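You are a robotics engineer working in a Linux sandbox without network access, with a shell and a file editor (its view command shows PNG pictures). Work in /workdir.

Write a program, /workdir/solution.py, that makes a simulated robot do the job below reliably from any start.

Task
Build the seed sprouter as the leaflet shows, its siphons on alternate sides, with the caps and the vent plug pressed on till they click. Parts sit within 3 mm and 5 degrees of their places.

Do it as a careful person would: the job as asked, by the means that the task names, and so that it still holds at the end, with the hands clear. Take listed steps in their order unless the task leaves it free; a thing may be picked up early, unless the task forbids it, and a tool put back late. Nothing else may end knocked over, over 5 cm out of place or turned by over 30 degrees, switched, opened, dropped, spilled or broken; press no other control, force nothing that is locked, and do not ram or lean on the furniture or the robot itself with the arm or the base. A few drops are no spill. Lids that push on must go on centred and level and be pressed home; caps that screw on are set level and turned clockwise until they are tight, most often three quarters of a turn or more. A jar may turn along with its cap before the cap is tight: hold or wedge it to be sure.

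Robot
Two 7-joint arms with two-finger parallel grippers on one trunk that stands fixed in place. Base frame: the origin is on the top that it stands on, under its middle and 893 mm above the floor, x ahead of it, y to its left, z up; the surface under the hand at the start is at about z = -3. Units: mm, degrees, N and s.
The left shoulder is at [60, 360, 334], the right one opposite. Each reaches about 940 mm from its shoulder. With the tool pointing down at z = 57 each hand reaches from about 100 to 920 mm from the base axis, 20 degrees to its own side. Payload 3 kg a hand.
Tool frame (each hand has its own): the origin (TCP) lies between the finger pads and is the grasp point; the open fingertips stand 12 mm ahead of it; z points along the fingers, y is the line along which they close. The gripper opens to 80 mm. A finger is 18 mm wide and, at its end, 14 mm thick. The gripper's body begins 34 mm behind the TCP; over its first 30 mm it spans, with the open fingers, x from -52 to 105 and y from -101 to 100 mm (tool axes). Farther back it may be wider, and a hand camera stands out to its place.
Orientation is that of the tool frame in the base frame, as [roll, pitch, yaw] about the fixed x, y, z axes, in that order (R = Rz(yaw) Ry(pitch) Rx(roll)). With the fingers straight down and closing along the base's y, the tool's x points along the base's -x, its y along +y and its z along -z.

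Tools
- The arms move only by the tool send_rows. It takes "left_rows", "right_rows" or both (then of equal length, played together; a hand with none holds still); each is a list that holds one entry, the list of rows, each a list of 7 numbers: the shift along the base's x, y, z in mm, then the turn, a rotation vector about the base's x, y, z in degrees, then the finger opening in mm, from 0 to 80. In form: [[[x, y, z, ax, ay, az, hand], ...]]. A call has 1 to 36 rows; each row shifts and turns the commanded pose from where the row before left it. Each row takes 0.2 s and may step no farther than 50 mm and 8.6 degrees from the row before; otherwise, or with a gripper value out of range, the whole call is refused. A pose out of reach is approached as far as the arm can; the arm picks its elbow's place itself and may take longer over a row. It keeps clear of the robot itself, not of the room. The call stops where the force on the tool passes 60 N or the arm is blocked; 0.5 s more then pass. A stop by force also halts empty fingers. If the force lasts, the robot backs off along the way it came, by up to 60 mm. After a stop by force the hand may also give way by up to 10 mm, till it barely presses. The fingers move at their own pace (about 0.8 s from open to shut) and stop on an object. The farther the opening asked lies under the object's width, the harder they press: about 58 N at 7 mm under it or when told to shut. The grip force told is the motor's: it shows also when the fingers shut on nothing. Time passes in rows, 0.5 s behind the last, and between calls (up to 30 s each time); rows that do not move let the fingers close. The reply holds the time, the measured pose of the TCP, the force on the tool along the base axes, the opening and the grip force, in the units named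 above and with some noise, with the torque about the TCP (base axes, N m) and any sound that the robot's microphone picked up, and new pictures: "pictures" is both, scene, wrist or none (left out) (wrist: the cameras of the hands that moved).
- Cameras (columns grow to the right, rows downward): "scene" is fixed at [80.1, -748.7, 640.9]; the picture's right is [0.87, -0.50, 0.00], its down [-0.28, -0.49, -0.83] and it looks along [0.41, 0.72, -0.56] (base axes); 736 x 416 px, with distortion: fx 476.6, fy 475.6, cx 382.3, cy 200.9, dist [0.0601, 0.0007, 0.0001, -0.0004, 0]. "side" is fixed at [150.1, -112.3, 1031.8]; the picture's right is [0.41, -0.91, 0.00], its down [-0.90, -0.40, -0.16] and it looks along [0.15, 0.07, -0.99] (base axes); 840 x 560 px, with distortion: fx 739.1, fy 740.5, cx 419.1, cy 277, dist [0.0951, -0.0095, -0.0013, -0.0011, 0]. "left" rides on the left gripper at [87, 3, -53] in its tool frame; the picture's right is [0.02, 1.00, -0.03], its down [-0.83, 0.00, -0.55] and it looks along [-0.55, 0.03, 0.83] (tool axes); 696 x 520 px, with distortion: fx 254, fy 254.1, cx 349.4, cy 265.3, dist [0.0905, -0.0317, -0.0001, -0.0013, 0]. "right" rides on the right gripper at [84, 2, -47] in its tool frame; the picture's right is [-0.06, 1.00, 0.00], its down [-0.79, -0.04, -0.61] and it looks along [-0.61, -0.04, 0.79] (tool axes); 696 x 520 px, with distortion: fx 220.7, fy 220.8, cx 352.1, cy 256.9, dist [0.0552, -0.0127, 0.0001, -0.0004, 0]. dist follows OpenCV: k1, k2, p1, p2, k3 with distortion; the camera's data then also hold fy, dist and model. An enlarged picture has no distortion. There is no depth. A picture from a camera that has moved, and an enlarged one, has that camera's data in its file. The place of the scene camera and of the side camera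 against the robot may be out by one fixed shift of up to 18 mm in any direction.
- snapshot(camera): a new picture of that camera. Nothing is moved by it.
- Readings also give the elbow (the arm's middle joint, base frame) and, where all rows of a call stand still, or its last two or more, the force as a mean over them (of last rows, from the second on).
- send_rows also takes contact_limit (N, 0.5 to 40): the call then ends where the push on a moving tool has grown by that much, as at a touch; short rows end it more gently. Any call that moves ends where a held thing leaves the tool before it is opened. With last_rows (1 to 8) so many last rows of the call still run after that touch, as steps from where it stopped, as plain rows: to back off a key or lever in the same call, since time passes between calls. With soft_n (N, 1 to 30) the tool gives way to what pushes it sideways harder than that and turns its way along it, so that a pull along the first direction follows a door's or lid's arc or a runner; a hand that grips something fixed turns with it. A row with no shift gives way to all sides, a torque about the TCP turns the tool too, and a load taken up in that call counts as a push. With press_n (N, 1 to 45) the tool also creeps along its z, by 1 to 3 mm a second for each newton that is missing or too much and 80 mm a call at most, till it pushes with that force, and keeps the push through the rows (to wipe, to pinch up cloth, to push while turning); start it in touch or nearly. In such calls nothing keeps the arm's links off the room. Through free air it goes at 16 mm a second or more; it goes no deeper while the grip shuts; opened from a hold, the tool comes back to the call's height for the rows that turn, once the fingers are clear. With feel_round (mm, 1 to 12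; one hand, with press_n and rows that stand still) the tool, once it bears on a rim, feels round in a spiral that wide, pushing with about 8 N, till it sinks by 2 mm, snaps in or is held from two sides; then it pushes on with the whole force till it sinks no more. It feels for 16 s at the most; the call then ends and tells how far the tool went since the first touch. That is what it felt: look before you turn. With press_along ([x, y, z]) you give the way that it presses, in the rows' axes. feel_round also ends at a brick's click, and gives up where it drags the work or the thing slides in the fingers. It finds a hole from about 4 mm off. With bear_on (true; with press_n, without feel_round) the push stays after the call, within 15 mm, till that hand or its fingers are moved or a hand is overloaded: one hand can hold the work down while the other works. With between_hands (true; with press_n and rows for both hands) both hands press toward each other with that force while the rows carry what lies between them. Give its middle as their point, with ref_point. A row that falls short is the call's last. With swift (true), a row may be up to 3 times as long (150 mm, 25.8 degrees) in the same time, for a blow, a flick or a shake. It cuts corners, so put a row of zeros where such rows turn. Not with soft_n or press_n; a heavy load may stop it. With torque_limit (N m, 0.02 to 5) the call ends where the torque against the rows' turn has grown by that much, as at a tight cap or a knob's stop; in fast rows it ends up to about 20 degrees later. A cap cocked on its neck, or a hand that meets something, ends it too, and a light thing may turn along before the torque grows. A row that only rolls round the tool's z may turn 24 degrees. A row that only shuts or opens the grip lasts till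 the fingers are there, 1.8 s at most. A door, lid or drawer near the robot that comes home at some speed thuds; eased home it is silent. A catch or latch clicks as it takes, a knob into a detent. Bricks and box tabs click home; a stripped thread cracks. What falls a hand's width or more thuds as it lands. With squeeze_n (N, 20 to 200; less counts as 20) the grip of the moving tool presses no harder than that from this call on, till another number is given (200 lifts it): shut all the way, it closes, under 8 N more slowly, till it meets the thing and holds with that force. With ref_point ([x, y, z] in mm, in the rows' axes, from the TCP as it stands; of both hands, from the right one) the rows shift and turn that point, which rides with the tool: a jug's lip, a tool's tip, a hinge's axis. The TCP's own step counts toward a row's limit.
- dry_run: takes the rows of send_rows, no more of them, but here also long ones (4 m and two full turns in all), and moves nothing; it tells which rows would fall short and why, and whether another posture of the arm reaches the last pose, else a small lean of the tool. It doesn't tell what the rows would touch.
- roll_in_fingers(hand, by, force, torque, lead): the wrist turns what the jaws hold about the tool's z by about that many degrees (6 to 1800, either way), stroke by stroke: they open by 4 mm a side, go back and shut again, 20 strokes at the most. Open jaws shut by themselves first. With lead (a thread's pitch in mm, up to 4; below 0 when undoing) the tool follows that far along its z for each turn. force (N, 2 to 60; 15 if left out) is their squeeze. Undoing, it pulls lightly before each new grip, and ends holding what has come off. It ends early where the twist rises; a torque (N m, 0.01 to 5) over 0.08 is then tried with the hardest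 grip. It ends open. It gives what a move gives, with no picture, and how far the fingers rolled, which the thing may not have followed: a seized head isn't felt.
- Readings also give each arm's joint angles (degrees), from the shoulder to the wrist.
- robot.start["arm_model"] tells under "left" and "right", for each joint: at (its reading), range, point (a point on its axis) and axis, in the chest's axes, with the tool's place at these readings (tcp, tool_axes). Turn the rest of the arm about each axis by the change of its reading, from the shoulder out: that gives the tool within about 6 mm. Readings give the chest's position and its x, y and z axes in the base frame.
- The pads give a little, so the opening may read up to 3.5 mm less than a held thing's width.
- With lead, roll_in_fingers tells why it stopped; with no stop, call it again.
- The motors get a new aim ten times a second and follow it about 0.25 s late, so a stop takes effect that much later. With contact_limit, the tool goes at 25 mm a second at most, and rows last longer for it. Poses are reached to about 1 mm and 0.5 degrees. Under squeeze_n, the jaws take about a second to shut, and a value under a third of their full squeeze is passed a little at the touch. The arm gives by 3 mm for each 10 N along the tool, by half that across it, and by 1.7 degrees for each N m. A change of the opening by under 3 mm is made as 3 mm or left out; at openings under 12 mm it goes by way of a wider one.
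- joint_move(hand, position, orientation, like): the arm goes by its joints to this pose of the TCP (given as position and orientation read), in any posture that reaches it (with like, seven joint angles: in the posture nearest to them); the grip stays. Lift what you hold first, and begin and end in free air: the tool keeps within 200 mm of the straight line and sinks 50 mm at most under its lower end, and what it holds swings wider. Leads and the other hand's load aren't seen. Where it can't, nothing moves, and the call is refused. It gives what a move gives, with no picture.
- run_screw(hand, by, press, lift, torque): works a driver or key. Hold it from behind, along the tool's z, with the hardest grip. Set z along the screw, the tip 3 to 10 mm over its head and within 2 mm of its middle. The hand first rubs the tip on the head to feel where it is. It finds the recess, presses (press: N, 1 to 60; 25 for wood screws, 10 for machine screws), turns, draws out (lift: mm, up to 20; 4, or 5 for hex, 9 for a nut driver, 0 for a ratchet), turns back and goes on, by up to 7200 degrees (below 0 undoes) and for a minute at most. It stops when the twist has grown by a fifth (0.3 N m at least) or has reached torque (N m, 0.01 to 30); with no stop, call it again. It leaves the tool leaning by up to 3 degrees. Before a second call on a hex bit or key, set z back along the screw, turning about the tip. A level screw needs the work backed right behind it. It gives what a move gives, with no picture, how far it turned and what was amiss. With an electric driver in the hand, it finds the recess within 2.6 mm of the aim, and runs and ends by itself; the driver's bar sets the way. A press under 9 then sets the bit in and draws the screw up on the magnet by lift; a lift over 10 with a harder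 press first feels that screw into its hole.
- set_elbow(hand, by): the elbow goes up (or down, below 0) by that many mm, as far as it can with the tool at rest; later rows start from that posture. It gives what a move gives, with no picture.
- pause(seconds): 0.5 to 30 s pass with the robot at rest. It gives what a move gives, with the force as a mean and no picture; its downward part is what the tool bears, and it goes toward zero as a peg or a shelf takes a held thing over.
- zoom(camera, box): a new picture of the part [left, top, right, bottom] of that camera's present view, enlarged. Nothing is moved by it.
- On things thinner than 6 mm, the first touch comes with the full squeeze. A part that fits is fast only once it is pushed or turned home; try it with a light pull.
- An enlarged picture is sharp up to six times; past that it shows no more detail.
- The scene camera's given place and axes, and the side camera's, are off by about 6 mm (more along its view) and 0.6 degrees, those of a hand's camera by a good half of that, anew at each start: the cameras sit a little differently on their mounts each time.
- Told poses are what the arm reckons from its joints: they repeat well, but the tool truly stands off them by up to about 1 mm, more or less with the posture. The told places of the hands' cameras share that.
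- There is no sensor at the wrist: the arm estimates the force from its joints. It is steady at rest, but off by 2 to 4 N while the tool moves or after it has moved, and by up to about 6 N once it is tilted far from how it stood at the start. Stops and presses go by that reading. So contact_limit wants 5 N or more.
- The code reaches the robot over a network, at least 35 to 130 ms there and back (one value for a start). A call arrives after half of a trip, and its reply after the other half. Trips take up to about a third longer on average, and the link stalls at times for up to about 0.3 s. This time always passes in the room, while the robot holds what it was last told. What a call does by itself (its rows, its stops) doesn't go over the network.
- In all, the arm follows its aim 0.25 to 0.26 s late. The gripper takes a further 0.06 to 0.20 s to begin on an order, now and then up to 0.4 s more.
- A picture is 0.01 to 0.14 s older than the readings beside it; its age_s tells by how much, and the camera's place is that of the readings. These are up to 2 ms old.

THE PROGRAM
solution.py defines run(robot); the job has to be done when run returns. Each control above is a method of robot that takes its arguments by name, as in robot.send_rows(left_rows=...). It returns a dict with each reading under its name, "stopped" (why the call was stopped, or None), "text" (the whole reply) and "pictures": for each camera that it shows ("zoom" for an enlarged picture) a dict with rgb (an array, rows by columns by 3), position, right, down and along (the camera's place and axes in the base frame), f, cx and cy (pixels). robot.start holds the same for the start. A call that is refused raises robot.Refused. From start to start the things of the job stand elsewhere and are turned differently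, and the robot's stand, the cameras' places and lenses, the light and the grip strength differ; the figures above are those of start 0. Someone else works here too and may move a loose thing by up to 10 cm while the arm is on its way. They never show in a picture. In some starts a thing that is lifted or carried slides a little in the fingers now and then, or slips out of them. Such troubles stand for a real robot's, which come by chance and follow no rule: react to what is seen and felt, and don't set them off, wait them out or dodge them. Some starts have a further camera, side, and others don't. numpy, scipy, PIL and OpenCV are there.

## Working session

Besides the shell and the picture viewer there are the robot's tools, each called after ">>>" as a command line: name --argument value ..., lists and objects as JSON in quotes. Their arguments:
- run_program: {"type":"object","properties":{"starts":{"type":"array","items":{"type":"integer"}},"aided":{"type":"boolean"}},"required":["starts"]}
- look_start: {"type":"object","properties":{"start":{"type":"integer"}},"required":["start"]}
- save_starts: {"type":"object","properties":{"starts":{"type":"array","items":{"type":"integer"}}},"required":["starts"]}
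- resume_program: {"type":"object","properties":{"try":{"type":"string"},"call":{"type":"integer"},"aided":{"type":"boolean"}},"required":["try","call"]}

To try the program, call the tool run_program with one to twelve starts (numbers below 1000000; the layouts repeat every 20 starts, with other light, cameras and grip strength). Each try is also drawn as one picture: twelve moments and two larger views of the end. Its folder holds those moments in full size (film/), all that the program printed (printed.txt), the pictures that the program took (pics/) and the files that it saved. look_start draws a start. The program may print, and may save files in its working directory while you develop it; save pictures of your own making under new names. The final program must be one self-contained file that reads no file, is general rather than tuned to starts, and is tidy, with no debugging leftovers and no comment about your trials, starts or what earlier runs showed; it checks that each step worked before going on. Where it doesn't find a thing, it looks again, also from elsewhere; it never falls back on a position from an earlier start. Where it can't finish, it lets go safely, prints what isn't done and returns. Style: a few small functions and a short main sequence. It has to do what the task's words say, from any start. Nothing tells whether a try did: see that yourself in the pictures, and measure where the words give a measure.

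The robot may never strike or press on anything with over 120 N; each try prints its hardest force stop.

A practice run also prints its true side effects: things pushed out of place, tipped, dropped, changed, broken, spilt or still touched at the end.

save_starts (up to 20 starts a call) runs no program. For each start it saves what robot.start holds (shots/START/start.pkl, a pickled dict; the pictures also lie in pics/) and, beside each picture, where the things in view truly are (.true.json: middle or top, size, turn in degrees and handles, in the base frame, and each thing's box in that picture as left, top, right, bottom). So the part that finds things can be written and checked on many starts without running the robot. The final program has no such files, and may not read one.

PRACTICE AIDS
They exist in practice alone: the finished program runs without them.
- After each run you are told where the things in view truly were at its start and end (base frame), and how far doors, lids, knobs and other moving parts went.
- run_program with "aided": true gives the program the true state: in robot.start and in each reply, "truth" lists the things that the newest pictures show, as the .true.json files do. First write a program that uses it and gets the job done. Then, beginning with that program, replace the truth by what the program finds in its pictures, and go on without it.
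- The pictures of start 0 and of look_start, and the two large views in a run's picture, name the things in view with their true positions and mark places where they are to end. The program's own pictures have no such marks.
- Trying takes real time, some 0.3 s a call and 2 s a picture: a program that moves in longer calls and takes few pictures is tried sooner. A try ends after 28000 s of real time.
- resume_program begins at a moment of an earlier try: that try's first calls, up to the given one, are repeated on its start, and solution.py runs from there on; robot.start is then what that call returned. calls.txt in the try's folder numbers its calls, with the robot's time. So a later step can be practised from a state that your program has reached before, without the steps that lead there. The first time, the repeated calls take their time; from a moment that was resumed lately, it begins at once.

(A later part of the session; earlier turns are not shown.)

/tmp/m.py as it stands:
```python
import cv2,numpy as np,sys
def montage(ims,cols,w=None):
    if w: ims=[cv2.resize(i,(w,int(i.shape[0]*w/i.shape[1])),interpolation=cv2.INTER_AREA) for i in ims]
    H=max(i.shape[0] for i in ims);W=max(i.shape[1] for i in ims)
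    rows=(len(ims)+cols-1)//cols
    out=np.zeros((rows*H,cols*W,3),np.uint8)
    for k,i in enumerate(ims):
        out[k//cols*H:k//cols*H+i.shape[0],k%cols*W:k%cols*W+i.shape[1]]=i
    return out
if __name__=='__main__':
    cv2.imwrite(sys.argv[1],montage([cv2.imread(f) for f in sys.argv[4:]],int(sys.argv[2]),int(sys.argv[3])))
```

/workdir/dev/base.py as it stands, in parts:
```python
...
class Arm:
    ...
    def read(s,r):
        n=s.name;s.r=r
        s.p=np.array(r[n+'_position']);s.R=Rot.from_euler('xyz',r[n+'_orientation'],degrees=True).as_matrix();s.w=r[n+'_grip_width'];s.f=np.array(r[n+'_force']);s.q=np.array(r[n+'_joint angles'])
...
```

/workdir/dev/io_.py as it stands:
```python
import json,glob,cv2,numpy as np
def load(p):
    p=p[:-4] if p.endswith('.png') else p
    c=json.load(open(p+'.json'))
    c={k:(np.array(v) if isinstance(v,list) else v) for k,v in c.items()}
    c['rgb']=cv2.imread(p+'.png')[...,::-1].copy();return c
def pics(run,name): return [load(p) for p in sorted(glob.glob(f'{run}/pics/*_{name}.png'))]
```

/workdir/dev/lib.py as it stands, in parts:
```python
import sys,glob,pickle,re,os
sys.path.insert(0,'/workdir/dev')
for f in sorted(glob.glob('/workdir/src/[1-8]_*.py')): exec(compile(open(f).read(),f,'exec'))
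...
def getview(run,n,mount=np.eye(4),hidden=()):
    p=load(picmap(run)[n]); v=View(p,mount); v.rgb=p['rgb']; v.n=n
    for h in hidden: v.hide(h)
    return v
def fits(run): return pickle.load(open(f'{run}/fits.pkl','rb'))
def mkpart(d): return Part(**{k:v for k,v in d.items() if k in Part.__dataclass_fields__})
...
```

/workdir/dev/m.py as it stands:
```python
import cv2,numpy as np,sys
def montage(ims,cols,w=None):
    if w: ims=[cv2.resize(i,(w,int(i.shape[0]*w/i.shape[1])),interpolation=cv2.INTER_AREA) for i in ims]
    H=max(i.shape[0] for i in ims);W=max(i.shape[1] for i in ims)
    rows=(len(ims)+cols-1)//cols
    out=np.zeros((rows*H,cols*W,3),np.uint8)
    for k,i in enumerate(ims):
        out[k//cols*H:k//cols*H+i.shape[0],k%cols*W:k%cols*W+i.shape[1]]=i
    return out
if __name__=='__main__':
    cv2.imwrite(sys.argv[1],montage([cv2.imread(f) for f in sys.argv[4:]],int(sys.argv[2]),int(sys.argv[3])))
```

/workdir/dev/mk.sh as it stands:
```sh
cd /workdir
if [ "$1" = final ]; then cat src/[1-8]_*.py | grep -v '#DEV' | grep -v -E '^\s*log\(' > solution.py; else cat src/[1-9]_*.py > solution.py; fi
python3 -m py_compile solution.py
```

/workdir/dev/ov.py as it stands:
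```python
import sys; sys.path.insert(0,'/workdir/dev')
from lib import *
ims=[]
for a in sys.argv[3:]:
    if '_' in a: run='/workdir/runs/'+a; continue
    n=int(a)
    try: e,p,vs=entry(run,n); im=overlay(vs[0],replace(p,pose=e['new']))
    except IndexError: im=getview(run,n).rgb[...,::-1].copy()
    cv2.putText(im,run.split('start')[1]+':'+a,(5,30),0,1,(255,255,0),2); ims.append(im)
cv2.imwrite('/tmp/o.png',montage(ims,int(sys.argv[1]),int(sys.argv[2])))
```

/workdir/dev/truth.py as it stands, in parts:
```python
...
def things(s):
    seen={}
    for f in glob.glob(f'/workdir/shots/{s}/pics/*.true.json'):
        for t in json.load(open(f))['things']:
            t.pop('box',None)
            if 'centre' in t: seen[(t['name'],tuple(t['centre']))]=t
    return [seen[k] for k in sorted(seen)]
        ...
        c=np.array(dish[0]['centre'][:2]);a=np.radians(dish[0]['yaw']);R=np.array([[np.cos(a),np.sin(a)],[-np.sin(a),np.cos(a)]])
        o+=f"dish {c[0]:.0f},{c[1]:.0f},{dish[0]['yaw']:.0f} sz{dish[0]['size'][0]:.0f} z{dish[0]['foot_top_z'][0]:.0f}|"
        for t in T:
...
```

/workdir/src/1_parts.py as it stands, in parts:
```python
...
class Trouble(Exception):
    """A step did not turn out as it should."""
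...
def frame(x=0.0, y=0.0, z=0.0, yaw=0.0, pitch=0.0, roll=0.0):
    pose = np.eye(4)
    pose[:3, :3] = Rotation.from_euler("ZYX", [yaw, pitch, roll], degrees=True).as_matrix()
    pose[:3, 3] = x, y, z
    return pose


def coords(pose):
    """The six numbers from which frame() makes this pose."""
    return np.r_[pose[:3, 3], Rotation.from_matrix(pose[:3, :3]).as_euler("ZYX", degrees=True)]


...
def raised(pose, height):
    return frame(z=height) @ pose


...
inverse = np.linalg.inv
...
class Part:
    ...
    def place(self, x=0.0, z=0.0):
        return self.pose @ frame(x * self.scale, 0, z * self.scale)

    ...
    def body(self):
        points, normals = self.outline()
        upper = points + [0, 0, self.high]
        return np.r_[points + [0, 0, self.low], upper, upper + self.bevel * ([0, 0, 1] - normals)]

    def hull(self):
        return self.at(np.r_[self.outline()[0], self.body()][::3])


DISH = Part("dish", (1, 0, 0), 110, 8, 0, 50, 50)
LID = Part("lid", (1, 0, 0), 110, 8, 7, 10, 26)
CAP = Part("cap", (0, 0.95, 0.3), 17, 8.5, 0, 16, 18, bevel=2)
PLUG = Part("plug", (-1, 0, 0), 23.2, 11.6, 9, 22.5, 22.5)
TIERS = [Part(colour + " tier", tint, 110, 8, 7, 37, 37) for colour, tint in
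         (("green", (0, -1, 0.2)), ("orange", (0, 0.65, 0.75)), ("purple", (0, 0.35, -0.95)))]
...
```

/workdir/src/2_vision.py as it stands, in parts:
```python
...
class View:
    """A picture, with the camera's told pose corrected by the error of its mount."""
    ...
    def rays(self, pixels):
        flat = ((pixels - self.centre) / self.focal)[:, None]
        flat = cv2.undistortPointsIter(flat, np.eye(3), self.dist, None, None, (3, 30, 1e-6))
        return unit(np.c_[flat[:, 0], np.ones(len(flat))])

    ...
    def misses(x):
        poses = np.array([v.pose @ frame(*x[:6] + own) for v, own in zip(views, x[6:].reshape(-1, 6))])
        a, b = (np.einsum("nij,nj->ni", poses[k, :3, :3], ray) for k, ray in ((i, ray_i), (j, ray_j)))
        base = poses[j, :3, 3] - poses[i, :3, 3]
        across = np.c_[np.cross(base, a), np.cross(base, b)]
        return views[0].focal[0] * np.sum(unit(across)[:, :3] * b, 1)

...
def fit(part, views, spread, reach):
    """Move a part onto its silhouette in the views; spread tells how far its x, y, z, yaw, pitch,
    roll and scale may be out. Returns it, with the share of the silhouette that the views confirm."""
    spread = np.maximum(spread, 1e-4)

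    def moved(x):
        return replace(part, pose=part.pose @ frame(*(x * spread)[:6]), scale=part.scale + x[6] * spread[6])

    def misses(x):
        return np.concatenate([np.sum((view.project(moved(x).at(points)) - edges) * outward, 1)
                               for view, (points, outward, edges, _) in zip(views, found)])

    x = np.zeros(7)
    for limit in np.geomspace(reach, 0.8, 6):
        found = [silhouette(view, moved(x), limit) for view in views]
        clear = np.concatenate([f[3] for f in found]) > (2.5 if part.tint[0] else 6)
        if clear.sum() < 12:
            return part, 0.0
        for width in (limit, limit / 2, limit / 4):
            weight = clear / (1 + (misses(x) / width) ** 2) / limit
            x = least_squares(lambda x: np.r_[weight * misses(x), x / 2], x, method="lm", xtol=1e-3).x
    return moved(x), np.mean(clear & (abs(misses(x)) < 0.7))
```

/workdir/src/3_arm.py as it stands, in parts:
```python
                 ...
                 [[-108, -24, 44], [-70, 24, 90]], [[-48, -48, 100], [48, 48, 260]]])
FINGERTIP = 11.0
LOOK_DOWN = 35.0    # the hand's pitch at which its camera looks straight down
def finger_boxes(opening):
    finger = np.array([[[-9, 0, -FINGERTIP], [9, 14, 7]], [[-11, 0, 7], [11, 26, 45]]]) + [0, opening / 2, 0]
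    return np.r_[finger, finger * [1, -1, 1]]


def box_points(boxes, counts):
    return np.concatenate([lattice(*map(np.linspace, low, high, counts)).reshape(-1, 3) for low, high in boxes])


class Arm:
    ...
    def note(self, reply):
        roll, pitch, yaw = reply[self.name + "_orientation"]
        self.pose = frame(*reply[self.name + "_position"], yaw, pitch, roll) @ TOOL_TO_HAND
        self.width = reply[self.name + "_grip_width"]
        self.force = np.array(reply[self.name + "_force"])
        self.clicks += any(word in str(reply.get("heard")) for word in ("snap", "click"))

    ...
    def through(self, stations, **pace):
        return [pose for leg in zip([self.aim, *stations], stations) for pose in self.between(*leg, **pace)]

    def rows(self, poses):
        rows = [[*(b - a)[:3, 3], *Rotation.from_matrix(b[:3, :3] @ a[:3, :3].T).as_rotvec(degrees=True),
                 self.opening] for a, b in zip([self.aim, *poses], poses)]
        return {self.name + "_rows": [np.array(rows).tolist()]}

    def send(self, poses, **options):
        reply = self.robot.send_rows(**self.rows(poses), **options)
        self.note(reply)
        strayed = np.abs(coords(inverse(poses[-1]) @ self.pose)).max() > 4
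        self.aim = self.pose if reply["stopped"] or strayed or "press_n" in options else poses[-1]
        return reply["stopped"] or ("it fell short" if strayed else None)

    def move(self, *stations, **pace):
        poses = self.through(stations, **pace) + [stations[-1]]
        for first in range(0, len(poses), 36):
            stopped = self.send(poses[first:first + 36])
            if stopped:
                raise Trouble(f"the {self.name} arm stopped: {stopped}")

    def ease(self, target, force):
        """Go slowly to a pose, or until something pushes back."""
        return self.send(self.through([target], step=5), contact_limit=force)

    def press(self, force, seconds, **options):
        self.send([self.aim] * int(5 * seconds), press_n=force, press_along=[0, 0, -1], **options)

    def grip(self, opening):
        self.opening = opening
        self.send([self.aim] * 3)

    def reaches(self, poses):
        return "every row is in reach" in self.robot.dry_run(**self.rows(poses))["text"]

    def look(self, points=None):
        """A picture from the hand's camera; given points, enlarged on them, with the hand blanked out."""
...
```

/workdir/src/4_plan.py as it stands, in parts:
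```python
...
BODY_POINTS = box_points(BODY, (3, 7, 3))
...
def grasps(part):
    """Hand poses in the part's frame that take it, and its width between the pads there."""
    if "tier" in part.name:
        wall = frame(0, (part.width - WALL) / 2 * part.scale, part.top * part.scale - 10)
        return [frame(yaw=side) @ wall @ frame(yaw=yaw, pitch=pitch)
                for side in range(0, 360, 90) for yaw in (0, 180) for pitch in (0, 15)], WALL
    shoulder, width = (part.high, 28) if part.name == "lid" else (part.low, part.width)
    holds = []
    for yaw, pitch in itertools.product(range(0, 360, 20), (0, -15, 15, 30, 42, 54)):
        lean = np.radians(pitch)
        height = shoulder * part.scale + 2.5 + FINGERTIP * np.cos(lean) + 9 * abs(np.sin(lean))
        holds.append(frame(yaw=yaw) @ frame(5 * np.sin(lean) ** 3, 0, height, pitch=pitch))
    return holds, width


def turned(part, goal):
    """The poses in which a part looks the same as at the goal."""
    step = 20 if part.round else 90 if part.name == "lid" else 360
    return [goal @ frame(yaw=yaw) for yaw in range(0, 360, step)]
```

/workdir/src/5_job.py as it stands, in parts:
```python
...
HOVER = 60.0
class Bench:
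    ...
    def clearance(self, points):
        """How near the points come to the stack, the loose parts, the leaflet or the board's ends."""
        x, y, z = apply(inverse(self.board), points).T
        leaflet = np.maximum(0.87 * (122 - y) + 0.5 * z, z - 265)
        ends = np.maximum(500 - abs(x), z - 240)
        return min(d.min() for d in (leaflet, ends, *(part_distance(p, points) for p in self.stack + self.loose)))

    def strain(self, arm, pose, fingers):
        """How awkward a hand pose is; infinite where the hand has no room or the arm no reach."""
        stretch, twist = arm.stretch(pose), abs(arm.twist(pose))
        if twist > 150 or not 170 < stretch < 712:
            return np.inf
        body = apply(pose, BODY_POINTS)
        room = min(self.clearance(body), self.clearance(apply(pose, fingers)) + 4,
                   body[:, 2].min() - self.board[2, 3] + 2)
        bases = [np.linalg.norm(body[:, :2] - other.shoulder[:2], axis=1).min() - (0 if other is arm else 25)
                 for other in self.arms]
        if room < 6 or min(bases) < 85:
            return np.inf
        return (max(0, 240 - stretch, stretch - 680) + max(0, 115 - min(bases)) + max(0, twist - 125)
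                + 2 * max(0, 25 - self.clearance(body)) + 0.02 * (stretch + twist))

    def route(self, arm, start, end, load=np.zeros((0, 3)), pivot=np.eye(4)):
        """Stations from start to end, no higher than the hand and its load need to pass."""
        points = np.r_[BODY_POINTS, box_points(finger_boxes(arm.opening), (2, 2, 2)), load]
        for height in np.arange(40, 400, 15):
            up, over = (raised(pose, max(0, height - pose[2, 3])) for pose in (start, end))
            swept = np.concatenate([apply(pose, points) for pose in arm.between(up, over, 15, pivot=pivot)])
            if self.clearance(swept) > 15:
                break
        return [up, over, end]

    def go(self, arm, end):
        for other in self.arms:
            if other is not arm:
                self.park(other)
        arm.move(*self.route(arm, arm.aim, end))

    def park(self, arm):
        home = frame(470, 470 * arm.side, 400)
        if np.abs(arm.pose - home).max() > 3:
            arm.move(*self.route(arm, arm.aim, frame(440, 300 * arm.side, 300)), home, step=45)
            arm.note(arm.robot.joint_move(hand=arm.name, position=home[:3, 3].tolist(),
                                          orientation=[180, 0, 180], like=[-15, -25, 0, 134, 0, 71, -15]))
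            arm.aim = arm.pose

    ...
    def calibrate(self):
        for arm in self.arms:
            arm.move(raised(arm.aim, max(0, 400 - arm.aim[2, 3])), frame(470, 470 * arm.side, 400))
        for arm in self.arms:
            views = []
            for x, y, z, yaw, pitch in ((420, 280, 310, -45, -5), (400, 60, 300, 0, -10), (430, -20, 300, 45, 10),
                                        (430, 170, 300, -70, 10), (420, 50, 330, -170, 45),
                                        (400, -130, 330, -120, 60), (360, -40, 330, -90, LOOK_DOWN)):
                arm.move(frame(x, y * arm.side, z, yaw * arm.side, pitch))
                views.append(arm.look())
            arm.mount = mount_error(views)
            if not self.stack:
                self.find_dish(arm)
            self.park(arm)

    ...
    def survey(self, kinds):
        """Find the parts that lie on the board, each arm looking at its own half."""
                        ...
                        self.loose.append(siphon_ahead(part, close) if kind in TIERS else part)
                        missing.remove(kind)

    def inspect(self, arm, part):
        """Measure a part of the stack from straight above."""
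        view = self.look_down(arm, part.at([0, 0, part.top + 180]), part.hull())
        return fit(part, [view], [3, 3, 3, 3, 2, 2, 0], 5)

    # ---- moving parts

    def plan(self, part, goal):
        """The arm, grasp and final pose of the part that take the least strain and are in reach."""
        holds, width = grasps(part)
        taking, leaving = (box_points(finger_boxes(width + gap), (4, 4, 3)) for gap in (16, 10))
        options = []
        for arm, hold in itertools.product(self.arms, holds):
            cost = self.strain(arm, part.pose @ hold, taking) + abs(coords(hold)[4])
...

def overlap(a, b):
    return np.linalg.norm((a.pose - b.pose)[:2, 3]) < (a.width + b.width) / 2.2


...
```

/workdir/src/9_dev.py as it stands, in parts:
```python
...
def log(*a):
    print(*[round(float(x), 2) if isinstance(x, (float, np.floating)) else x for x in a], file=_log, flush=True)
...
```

View /tmp/o.png

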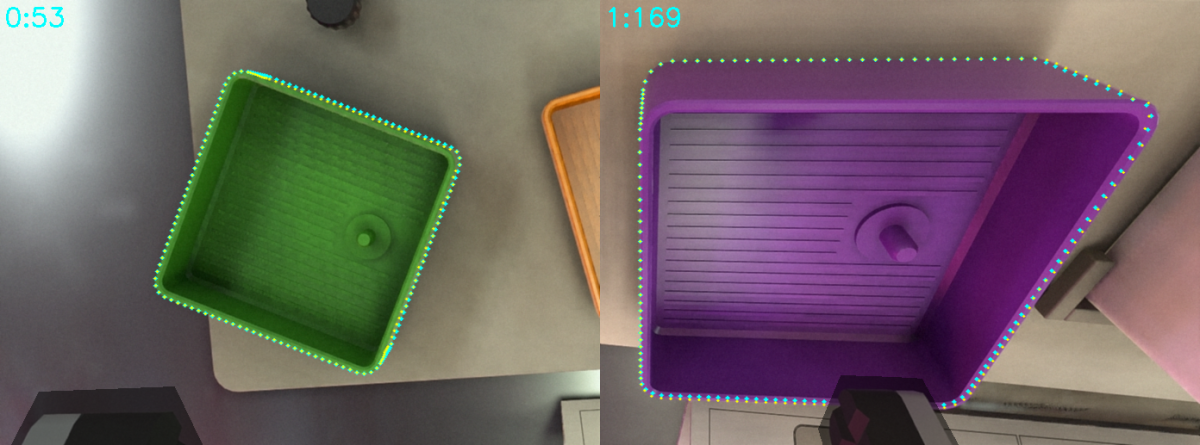

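```bash
cd /workdir && python3 - <<'EOF'
s=open('src/2_vision.py').read()
s=s.replace('np.geomspace(reach, 0.8, 6)','np.geomspace(reach, 1.3, 5)').replace('for width in (limit, limit / 2, limit / 4):','for width in (limit, limit / 2, limit / 3):').replace('abs(misses(x)) < 0.7','abs(misses(x)) < 0.9')
open('src/2_vision.py','w').write(s)
EOF
cat > /tmp/t.py <<'EOF'
import sys; sys.path.insert(0,'/workdir/dev')
from lib import *
from multiprocessing import Pool
cv2.setNumThreads(1)
def one(a):
    s,b=a
    run=f'/workdir/runs/012_start{s}'; out={}
    for e in fits(run):
        n=e['part']['name']
        if e['who']=='cand' or n in('cap','plug'): continue
        p=mkpart(e['part']); vs=[getview(run,*v) for v in e['views']]
        if n!='lid': p=replace(p,high=p.top-b,bevel=b)
        if e['who']=='find_dish':
            d,q=fit(p,vs,e['spread'],e['reach']); out['dish']=[[d.scale*110,d.pose[2,3]]]
        elif e['who']=='survey' or (e['who']=='take' and e['reach']==4):
            pose=e['new'].copy(); pose[2,3]=d.pose[2,3]
            a,q=fit(replace(p,pose=pose),vs,[3,3,0,3,0,0,0.05],3)
            if q>0.7: out.setdefault(e['who']+n[-3:],[]).append([(a.scale-d.scale)*110,q])
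    return s,b,{k:np.mean(v,0) for k,v in out.items()}
with Pool(8) as P:
    for s,b,o in P.map(one,[(s,b) for s in (13,4,6,1) for b in (0,0.6,1.0)]): print(s,b,*[f'{k}{v}' for k,v in sorted(o.items())])
for s in (13,4,6,1): print(s,[(t['name'][-4:],t['size'],t['foot_top_z']) for t in things(s) if t['name'][-4:] in('dish',' lid')])
EOF
nproc; OMP_NUM_THREADS=1 python3 /tmp/t.py
```

```text
2
13 0 dish[107.84   0.41] surveyier[-0.1   0.94] surveylid[0.14 1.  ] takeier[-0.3  1. ] takelid[0.12 1.  ]
13 0.6 dish[107.82   1.03] surveyier[-0.08  0.94] surveylid[0. 1.] takeier[-0.34  1.  ] takelid[-0.36  1.  ]
13 1.0 dish[107.82   1.42] surveyier[-0.07  0.94] surveylid[-0.1  1. ] takeier[-0.37  1.  ] takelid[-0.66  1.  ]
4 0 dish[108.69   3.89] surveyier[0.18 0.93] surveylid[0.58 0.95] takeier[0.28 1.  ] takelid[0.6  0.94]
4 0.6 dish[108.7    4.47] surveyier[0.17 0.93] surveylid[0.41 0.95] takeier[0.22 0.99] takelid[0.09 0.96]
4 1.0 dish[108.7    4.88] surveyier[0.16 0.94] surveylid[0.31 0.95] takeier[0.17 0.99] takelid[-0.24  0.94]
6 0 dish[107.52  -1.28] surveyier[-0.14  0.99] surveylid[0.32 0.99] takeier[-0.08  0.93] takelid[0.69 1.  ]
6 0.6 dish[107.5   -0.67] surveyier[-0.11  0.99] surveylid[0.18 0.99] takeier[-0.14  0.93] takelid[0.29 1.  ]
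6 1.0 dish[107.51  -0.32] surveyier[-0.1   0.99] surveylid[0.06 0.99] takeier[-0.14  0.93] takelid[0.04 1.  ]
1 0 dish[108.81  -2.57] surveyier[0.42 0.98] surveylid[0.63 0.88] takeier[0.81 1.  ]
1 0.6 dish[108.83  -2.01] surveyier[0.41 0.98] surveylid[0.46 0.88] takeier[0.76 1.  ]
1 1.0 dish[108.83  -1.62] surveyier[0.41 0.98] surveylid[0.37 0.88] takeier[0.73 1.  ]
13 [('dish', [108.0, 108.0, 49.0], [1.0, 50.0]), (' lid', [106.0, 106.0, 26.0], [1.0, 27.0])]
4 [('dish', [109.0, 109.0, 50.0], [4.0, 54.0]), (' lid', [107.0, 107.0, 27.0], [4.0, 31.0])]
6 [('dish', [107.0, 107.0, 49.0], [0.0, 49.0]), (' lid', [105.0, 105.0, 26.0], [0.0, 26.0])]
1 [('dish', [109.0, 109.0, 50.0], [-2.0, 48.0]), (' lid', [107.0, 107.0, 27.0], [-2.0, 25.0])]
```

```bash
cd /workdir && sed -i 's/110, 8, 0, 50, 50)/110, 8, 0, 49.3, 50, bevel=0.7)/; s/110, 8, 7, 37, 37)/110, 8, 7, 36.3, 37, bevel=0.7)/' src/1_parts.py && grep -E "fit survey|siphon" runs/012_start2/log.txt | cut -c1-100 | head -12; python3 -c "
import pickle,numpy as np
d=pickle.load(open('shots/2/start.pkl','rb')); m=d['arm_model']['right']; print(m)"; python3 dev/m.py /tmp/o.png 2 736 shots/2/pics/*scene.png shots/2/pics/*side.png shots/8/pics/*scene.png 2>/dev/null || python3 dev/m.py /tmp/o.png 2 736 shots/2/pics/*scene.png shots/8/pics/*scene.png
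```

```text
fit survey orange tier [44] score 0.68 q 0.99 [394.27  84.46  -1.27 -76.1   -0.     0.  ] d [-2.14 -
siphon [1.   0.04 0.2  0.05]
fit survey purple tier [45] score 0.7 q 0.78 [422.44 224.46  -1.27 -73.1    0.     0.  ] d [ 1.35 -1
siphon [0.06 1.   0.1  0.06]
fit survey cap [46] score 0.75 q 0.89 [273.6  172.35  -1.27 -96.34   0.    -0.  ] d [ 0.3   1.34 -0.
fit survey cap [47] score 0.74 q 0.94 [263.01 113.74  -1.27 -98.18  -0.    -0.  ] d [-0.27  1.42 -0.
fit survey cap [48] score 0.42 q 0.25 [456.3   44.63  -1.27 -96.47   0.     0.  ] d [-3.37 -2.74 -0.
fit survey cap [49] score 0.4 q 0.27 [359.58  20.35  -1.27 -96.41  -0.    -0.  ] d [-5.36 -1.1  -0. 
fit survey lid [50] score 0.47 q 0.45 [278.92 275.02  -1.27 -96.41  -0.     0.  ] d [-2.36 -0.81  0.
fit survey lid [51] score 0.36 q 0.27 [253.82  53.26  -1.27 -96.55   0.     0.  ] d [ 0.86  1.1  -0.
fit survey plug [52] score 0.43 q 0.31 [454.72 284.91  -1.27 -96.45   0.     0.  ] d [ 1.05 -1.37 -0
fit survey green tier [57] score 0.65 q 1.0 [ 347.31 -332.04   -1.27  -91.17    0.     -0.  ] d [-1.
{'at': [2.09, -1.14, 0.12, 133.61, 0.1, 47.38, 2.42], 'range': [[-164.0, 164.0], [-99.0, 99.0], [-164.0, 164.0], [6.0, 174.0], [-164.0, 164.0], [-33.0, 179.0], [-209.0, 119.0]], 'point': [[60.0, -360.0, 0.0], [60.0, -360.0, 0.0], [53.7, -360.2, 316.0], [136.1, -357.0, 317.6], [474.8, -343.9, 119.2], [474.8, -343.9, 119.2], [563.1, -340.5, 12.4]], 'axis': [[0.0, 0.0, 1.0], [-0.0365, 0.9993, 0.0], [-0.0199, -0.0007, 0.9998], [-0.0387, 0.9993, 0.0], [0.7371, 0.0285, -0.6752], [-0.0375, 0.9993, 0.0012], [0.0026, 0.0013, -1.0]], 'slides': [False, False, False, False, False, False, False], 'tcp': [563.3, -340.4, -87.6], 'tool_axes': [[-1.0, 0.0047, -0.0026], [0.0047, 1.0, 0.0013], [0.0026, 0.0013, -1.0]]}
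```

View /workdir/runs/012_start6/film.png

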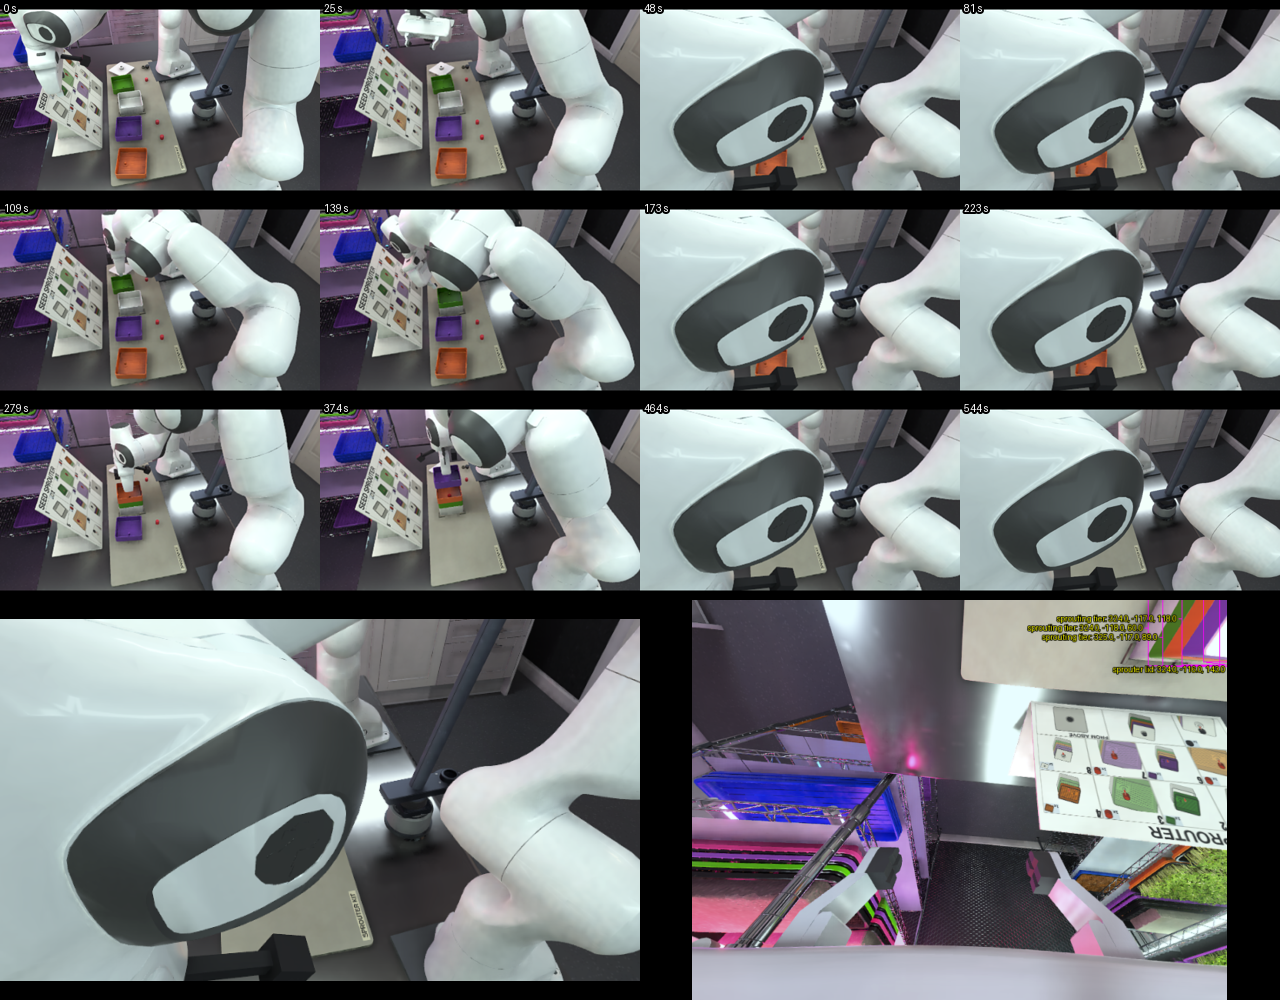

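```bash
cd /workdir && python3 - <<'EOF'
import pickle,os,numpy as np
for s in sorted(map(int,os.listdir('shots'))):
    d=pickle.load(open(f'shots/{s}/start.pkl','rb'))
    print(s,*[f"{k[:2]}{np.int32(d['pictures'][k]['position'])}" for k in('scene','side') if k in d['pictures']],end=' | ')
EOF
python3 dev/m.py /tmp/o.png 4 480 $(for s in 0 1 2 3 4 5 6 7 8 9 10 11; do echo shots/$s/pics/*scene.png; done)
```

```text
0 sc[  80 -748  640] si[ 150 -112 1031] | 1 sc[159 683 710] si[ 94  77 997] | 2 sc[484 614 663] si[ 73  82 971] | 3 sc[ 180 -804  614] si[ -12 -120  995] | 4 sc[149 815 696] si[  58   99 1052] | 5 sc[418 574 737] si[ -951 -2291  1159] | 6 sc[384 586 711] si[ -11  -86 1029] | 7 sc[-88   1 869] si[ 532  -36 1055] | 8 sc[772  28 885] si[  1 -90 991] | 9 sc[108 634 696] si[ 327  109 1070] | 10 sc[ 232 -768  725] si[   1  -89 1012] | 11 sc[743 188 930] si[ -69   -3 1029] | 12 sc[592 612 866] si[   6  198 1050] | 13 sc[ 310 -673  857] si[ -54  -91 1024] | 14 sc[  0 674 836] si[-68  37 995] | 15 sc[  96 -793  640] si[ 151   60 1067] | 16 sc[ 150 -621  832] si[  7 -34 978] | 17 sc[390 605 650] si[  60 -147 1003] | 18 sc[ 190 -771  625] si[-151  -32 1285] | 19 sc[  55 -644  776] si[ 18 -12 976] | 20 sc[  95  -68 1039] si[  52 -867  419] | 21 sc[178 801 614] si[  25  122 1016] | 22 sc[201 764 470] si[ 343   71 1039] | 23 sc[-91 301 823] si[ 415   27 1020] | 26 sc[301 634 622] si[ 61 115 999] | 28 sc[ -26  -47 1018] si[ 133 -625  872] | 29 sc[  57  -91 1078] si[ 233 -719  861] | 32 sc[682 638 714] si[-676 1581 1301] | 34 sc[800 692 601] si[-25 152 997] | 46 sc[ 844 -296  794] si[-46 -60 983] | 48 sc[-99 343 878] si[ 368  -83 1097] | 49 sc[108 621 609] si[  7  73 977] | 54 sc[154 932 617] si[ -69  175 1014] | 66 sc[946  97 649] si[ -26  -57 1008] | 68 sc[981 115 766]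 si[  -4  -23 1054] | 1001 sc[144 777 590] si[  3  38 982] | 50006 sc[  72 -656  815] si[ 57  62 993] | 70008 sc[1029  -43  690] si[ -25   68 1015] | 123457 sc[447 634 591] si[  52    0 1009] | 999999 sc[ 981 -171  650] si[  37 -883  398] | 
```

View /tmp/o.png

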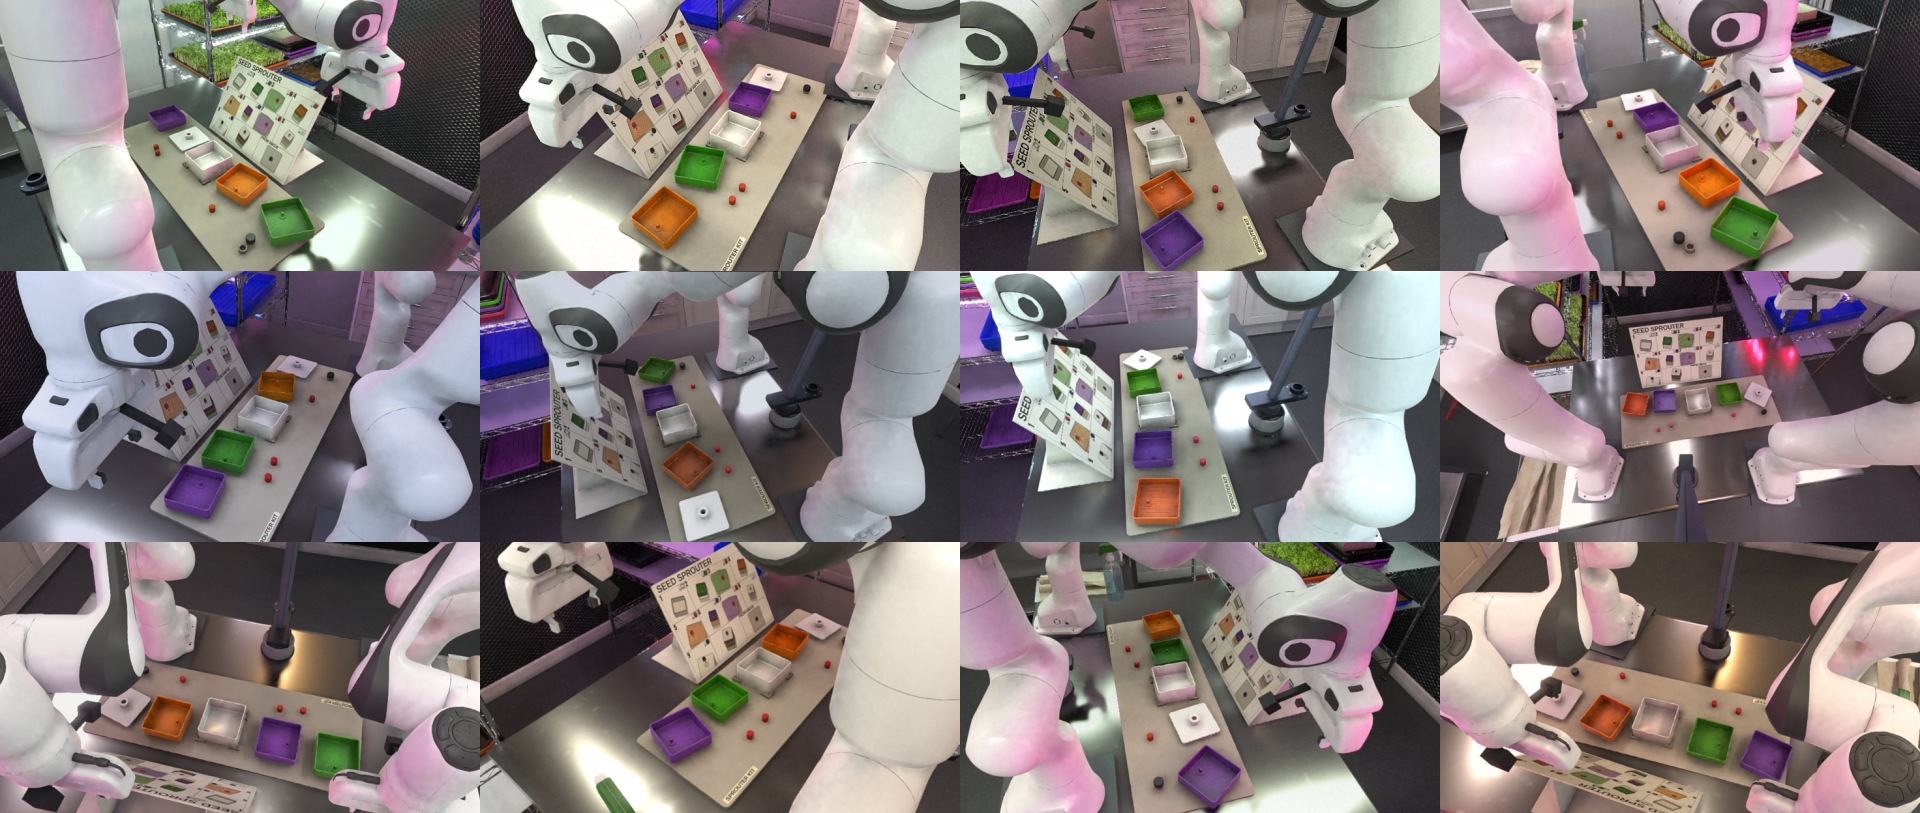

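```bash
cd /workdir && for s in 13 4 6; do echo 012_start$s $(grep -E "^fit (take|bring|inspect) plug" runs/012_start$s/log.txt | sed 's/.*plug \[\([0-9]*\)\].*/\1/'); done > /tmp/a; python3 dev/ov.py 4 480 $(cat /tmp/a); python3 - <<'EOF'
import sys; sys.path.insert(0,'/workdir/dev')
from lib import *
for s,(x,y) in ((8,(278,112)),(11,(275,112))):
    v=View(pickle.load(open(f'/workdir/shots/{s}/start.pkl','rb'))['pictures']['scene'],np.eye(4))
    for dx,dy in ((-17,0),(17,0),(0,11)):
        d=v.pose[:3,:3]@v.rays(np.array([[x+dx,y+dy]])*736/480)[0]; print(v.eye+d*(15-v.eye[2])/d[2])
EOF
```

```text
[ 55.02 -53.25  15.  ]
[32.78 49.66 15.  ]
[86.7   4.71 15.  ]
[ 33.35 -30.06  15.  ]
[-7.72 73.39 15.  ]
[55.9  36.14 15.  ]
```

View /tmp/o.png

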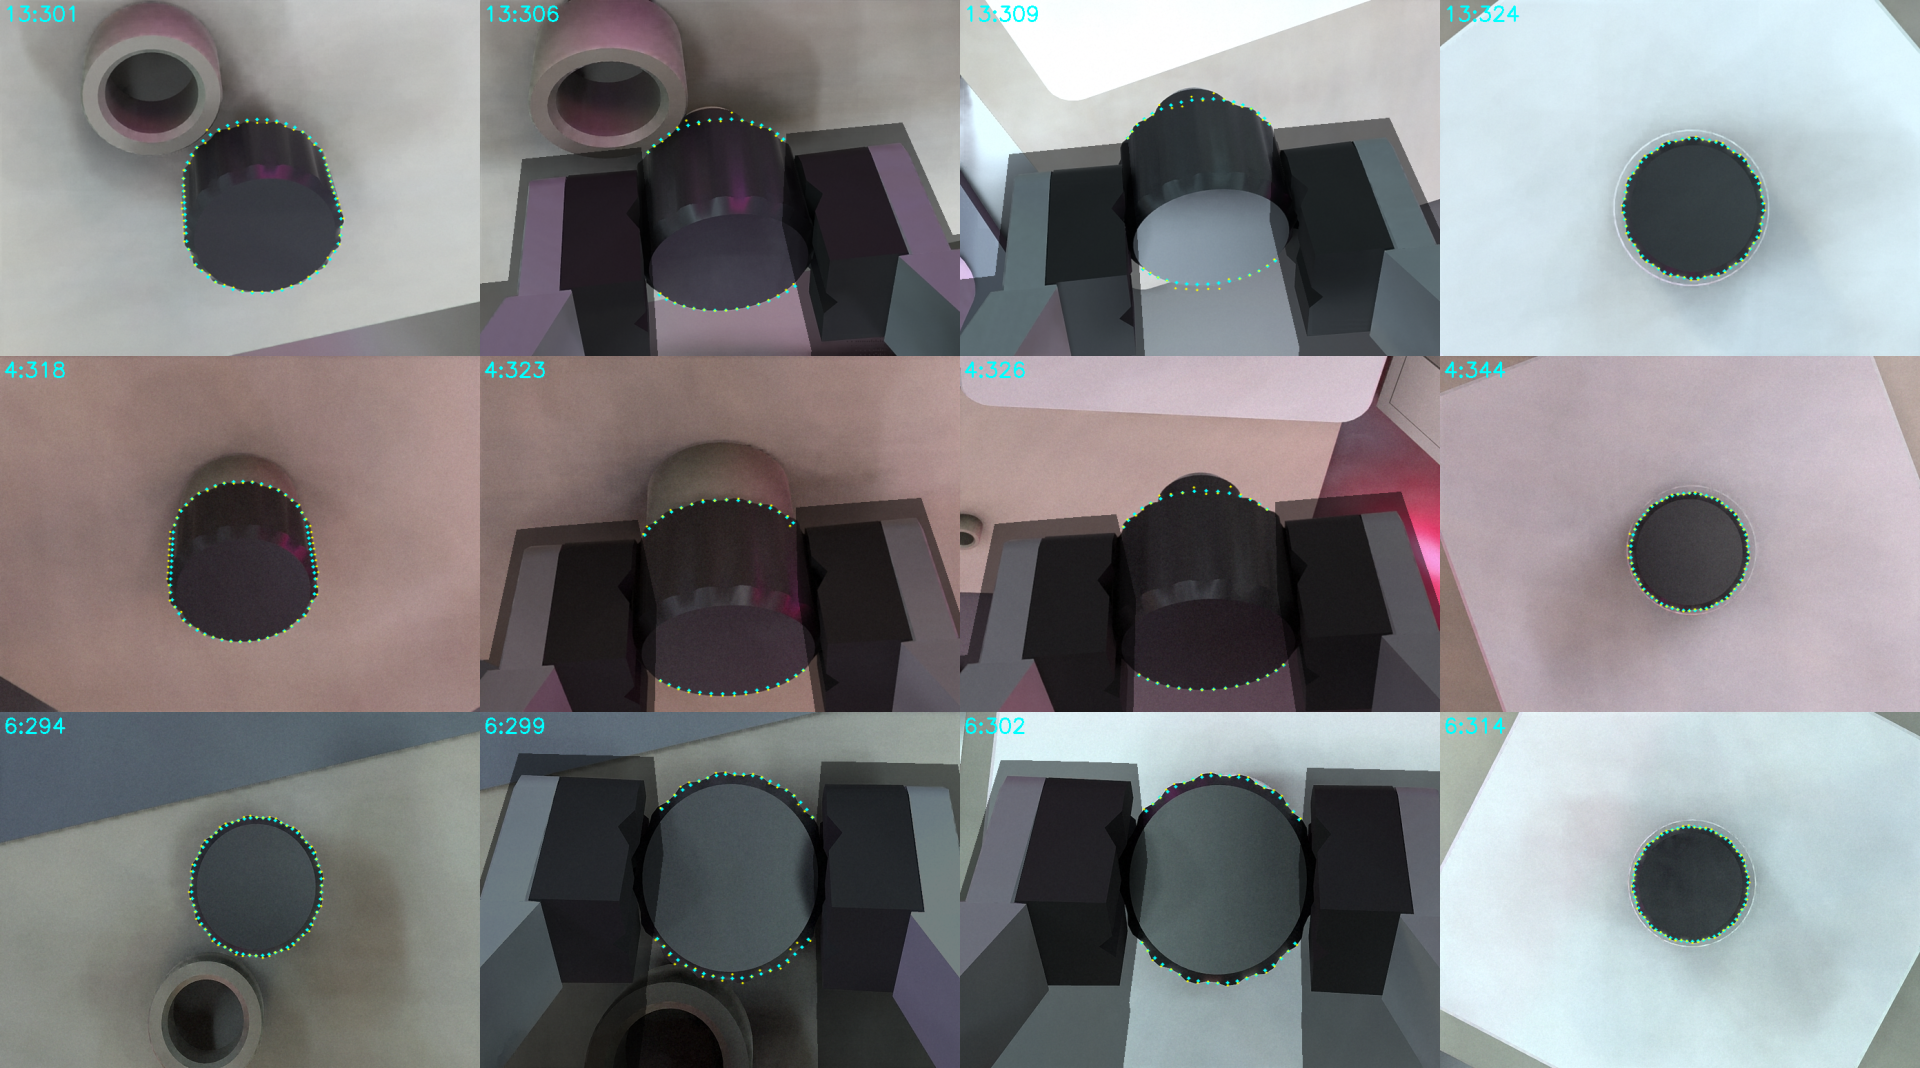

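```bash
cd /workdir && sed -i 's/23.2, 11.6, 9, 22.5, 22.5)/23.5, 11.75, 9, 21.5, 22.5, bevel=1)/' src/1_parts.py && python3 - <<'EOF'
s=open('src/3_arm.py').read()
s=s.replace('FINGERTIP = 11.0','FINGERTIP = 12.0')
a=s.index('    def send(self'); b=s.index('    def grip(self')
s=s[:a]+'''    def send(self, poses, **options):
        reply = self.robot.send_rows(**self.rows(poses), **options)
        self.note(reply)
        self.aim = self.pose if reply["stopped"] or "press_n" in options else poses[-1]
        return reply["stopped"]

    def move(self, *stations, **pace):
        poses = self.through(stations, **pace) + [stations[-1]]
        for first in range(0, len(poses), 36):
            stopped = self.send(poses[first:first + 36])
            if stopped or np.abs(coords(inverse(self.aim) @ self.pose)).max() > 5:
                self.aim = self.pose
                raise Trouble(f"the {self.name} arm {stopped or 'fell short'}")

    def lower(self, target, force, beyond=0):
        """Come down on a pose, and so far beyond it; tells whether something pushed back."""
        self.move(raised(target, 45), raised(target, 30), step=10)
        lag = frame(*(self.aim - self.pose)[:3, 3])
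        return self.send(self.through([raised(lag @ target, -beyond)], step=5), contact_limit=force)

'''+s[b:]
open('src/3_arm.py','w').write(s)

s=open('src/4_plan.py').read()
s=s.replace('''part.top * part.scale - 10)
        return [frame(yaw=side) @ wall @ frame(yaw=yaw, pitch=pitch)''','''part.top * part.scale - 8)
        return [frame(yaw=side) @ wall @ frame(yaw=yaw) @ frame(-17, pitch=pitch)''')
s=s.replace('shoulder * part.scale + 2.5 +','shoulder * part.scale + 3 +')
open('src/4_plan.py','w').write(s)

s=open('src/5_job.py').read()
a=s.index('    # ---- moving parts'); b=s.index('def overlap')
s=s[:a]+'''    # ---- planning

    def options(self, part, goal):
        """Ways to bring a part to a goal, the least strained first: arm, grasp and the part's last pose."""
        holds, width = grasps(part)
        taking, leaving = (box_points(finger_boxes(width + gap), (4, 4, 3)) for gap in (14, 10))
        options = []
        for arm, hold in itertools.product(self.arms, holds):
            cost = self.strain(arm, part.pose @ hold, taking) + abs(coords(hold)[4])
            if np.isfinite(cost):
                ends = [(cost + self.strain(arm, end @ hold, leaving), arm, hold, end) for end in turned(part, goal)]
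                options += [end for end in sorted(ends, key=lambda e: e[0])[:6:3] if np.isfinite(end[0])]
        return [option[1:] for option in sorted(options, key=lambda e: e[0])[:40]]

    def plan(self, part, goal):
        """The first of these ways that is in reach all along, or None."""
        for arm, hold, end in self.options(part, goal):
            for either in self.arms:
                self.park(either)
            take, leave = part.pose @ hold, end @ hold
            held = replace(part, pose=inverse(hold))
            stations = [*self.route(arm, arm.aim, raised(take, HOVER)), take,
                        *self.route(arm, raised(take, 20), raised(leave, HOVER), held), leave]
            if arm.reaches(arm.through(stations, step=150, turn=35)[:36]):
                log("PLAN", part.name, arm.name, coords(hold))
                return arm, hold, end

    def free_places(self, part):
        """Poses on the board with room round the part, the nearest first."""
        x, y = coords(inverse(self.board) @ part.pose)[:2]
        spots = sorted([(x, y), *itertools.product(range(-300, 301, 50), (-90, -40, 10))],
                       key=lambda spot: np.hypot(spot[0] - x, spot[1] - y))
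        for spot, yaw in itertools.product(spots, range(0, 360, 90) if "tier" in part.name else [0]):
            there = replace(part, pose=self.board @ frame(*spot, yaw=yaw))
            if self.clearance(there.hull()) > (30 if part.round else 8):
                yield there

    # ---- moving parts

    def take(self, arm, part, hold):
        """Look at the part from close by and grip it."""
        width = grasps(part)[1]
        self.go(arm, raised(part.pose @ hold, HOVER))
        if arm.opening < 80:
            arm.grip(80)
        part, support = fit(part, [arm.look(part.hull())], [3, 3, 0, 0 if part.round else 3, 0, 0, 0], 4)
        if support < 0.6:
            raise Trouble(f"the {part.name} is no longer where it was")
        arm.grip(width + 14)
        if arm.lower(part.pose @ hold, 12):
            raise Trouble(f"the fingers met something on their way to the {part.name}")
        arm.grip(0)
        if abs(arm.width - width + 0.5) > 1 + width / 10:
            raise Trouble(f"the fingers missed the {part.name}")
        part, support = fit(part, [arm.look(part.hull())], [1, 1, 0.3, 0 if part.round else 2, 0.3, 0.3, 0], 3)
        return replace(part, pose=inverse(arm.pose) @ part.pose)

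    def set_down(self, arm, held, goal):
        """Carry the held part (given in the hand's frame) to a goal and let go of it there."""
        arm.move(raised(arm.aim, 20), step=8)
        stations = self.route(arm, arm.aim, raised(goal @ inverse(held.pose), HOVER), held)
        arm.move(*stations, step=20, turn=6, pivot=frame(*held.pose[:3, 3]))
        part = replace(held, pose=arm.pose @ held.pose)
        spread = [0.3, 0.3, 3, 0, 0, 0, 0] if part.round else [2, 2, 2, 2, 3, 3, 0]
        part, support = fit(part, [arm.look(part.hull())], spread, 6)
        log("SLID", part.name, support, coords(inverse(arm.pose) @ part.pose @ inverse(held.pose)), arm.width)
        target = goal @ inverse(part.pose) @ arm.pose
        arm.lower(target, 12, beyond=8)
        log("GAP", part.name, coords(arm.pose) - coords(target), arm.clicks, arm.force)
        if (arm.pose - target)[2, 3] > 5:
            arm.send([arm.aim] * 5, press_n=10, press_along=[0, 0, -1], feel_round=4)
            log("! FELT", part.name, coords(arm.pose) - coords(target), arm.clicks, arm.force)
        if (arm.pose - target)[2, 3] > 5:
            raise Trouble(f"the {part.name} does not go down into its place")
        arm.grip(arm.width + 11)
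        arm.move(raised(arm.aim, HOVER), step=15)

    def press_home(self, arm, part):
        """Press on a cap or the plug with the shut fingertips, harder and harder, till it clicks."""
        fingers, clicks = box_points(finger_boxes(0), (4, 4, 3)), arm.clicks
        tips = [raised(pose, FINGERTIP) for pose in turned(part, part.place(z=part.top))]
        target = min(tips, key=lambda pose: self.strain(arm, pose, fingers))
        self.go(arm, raised(target, 45))
        arm.grip(0)
        arm.lower(target, 10, beyond=8)
        for _ in range(16):
            if arm.clicks == clicks and arm.force[2] < 50:
                arm.send([frame(*0.1 * arm.force[:2], -2) @ arm.aim])
        log("PRESSED", coords(arm.pose) - coords(target), arm.clicks - clicks, arm.force)
        arm.move(raised(target, 30), step=12)

    def move_aside(self, part, goal):
        """Put a part down elsewhere on the board, so that an arm can bring it to its goal from there."""
        for there in self.free_places(part):
            way = self.options(there, goal) and self.plan(part, there.pose)
            if way:
                arm, hold, end = way
                log("! STAGE", part.name, coords(inverse(self.board) @ end))
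                self.set_down(arm, self.take(arm, part, hold), end)
                return there
        raise Trouble(f"no arm can take the {part.name}")

    def bring(self, part, base, seat):
        way = self.plan(part, base.pose @ seat)
        if not way:
            part = self.move_aside(part, base.pose @ seat)
            way = self.plan(part, base.pose @ seat)
        if not way:
            raise Trouble(f"no arm can bring the {part.name} to its place")
        arm, hold, end = way
        seat, clicks = inverse(base.pose) @ end, arm.clicks
        base.pose = frame(*coords(self.inspect(arm, base)[0].pose)[:4])
        self.park(arm)
        held = self.take(arm, part, hold)
        try:
            self.set_down(arm, held, base.pose @ seat)
        except Trouble:
            if arm.opening == 0 and arm.width > 1.5:
                self.set_down(arm, held, part.pose)
            raise
        part = replace(part, pose=base.pose @ seat)
        if part.round and arm.clicks == clicks:
            self.press_home(arm, part)
        seen, support = self.inspect(arm, part)
        log("RESULT", part.name, arm.name, coords(inverse(part.pose) @ seen.pose), support, arm.clicks - clicks)
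        return seen

    def add(self, kinds, base, seat):
        name = kinds[0].name
        for attempt in range(4):
            try:
                if attempt or not self.loose:
                    self.survey(kinds)
                parts = [p for p in self.loose if p.name == name]
                if not parts:
                    raise Trouble(f"the {name} was not found")
                self.loose.remove(parts[0])
                self.stack.append(self.bring(parts[0], base, seat))
                return self.stack[-1]
            except Trouble as trouble:
                log("!", name, ":", str(trouble)[:130])
                for arm in self.arms:
                    if arm.opening == 0:
                        arm.grip(min(80, arm.width + 12))
                if attempt and ("not found" in str(trouble) or "no arm" in str(trouble)):
                    break
        raise Trouble(f"the {name} could not be fitted")


'''+s[b:]
a=s.index('    def route(self'); b=s.index('        for height in np.arange(40')
s=s[:a]+'''    def route(self, arm, start, end, held=None):
        """Stations from start to end, no higher than the hand and what it holds need to pass."""
        points, pivot = np.r_[BODY_POINTS, box_points(finger_boxes(arm.opening), (2, 2, 2))], np.eye(4)
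        if held:
            points, pivot = np.r_[points, held.hull()], frame(*held.pose[:3, 3])
'''+s[b:]
s=s.replace('''        if room < 6 or min(bases) < 85:''','''        bases.append(np.linalg.norm(body[:, :2] - [25, 0], axis=1).min())
        if room < 6 or min(bases) < 85:''')
open('src/5_job.py','w').write(s)
EOF
sh dev/mk.sh
```

```text
(no output)
```

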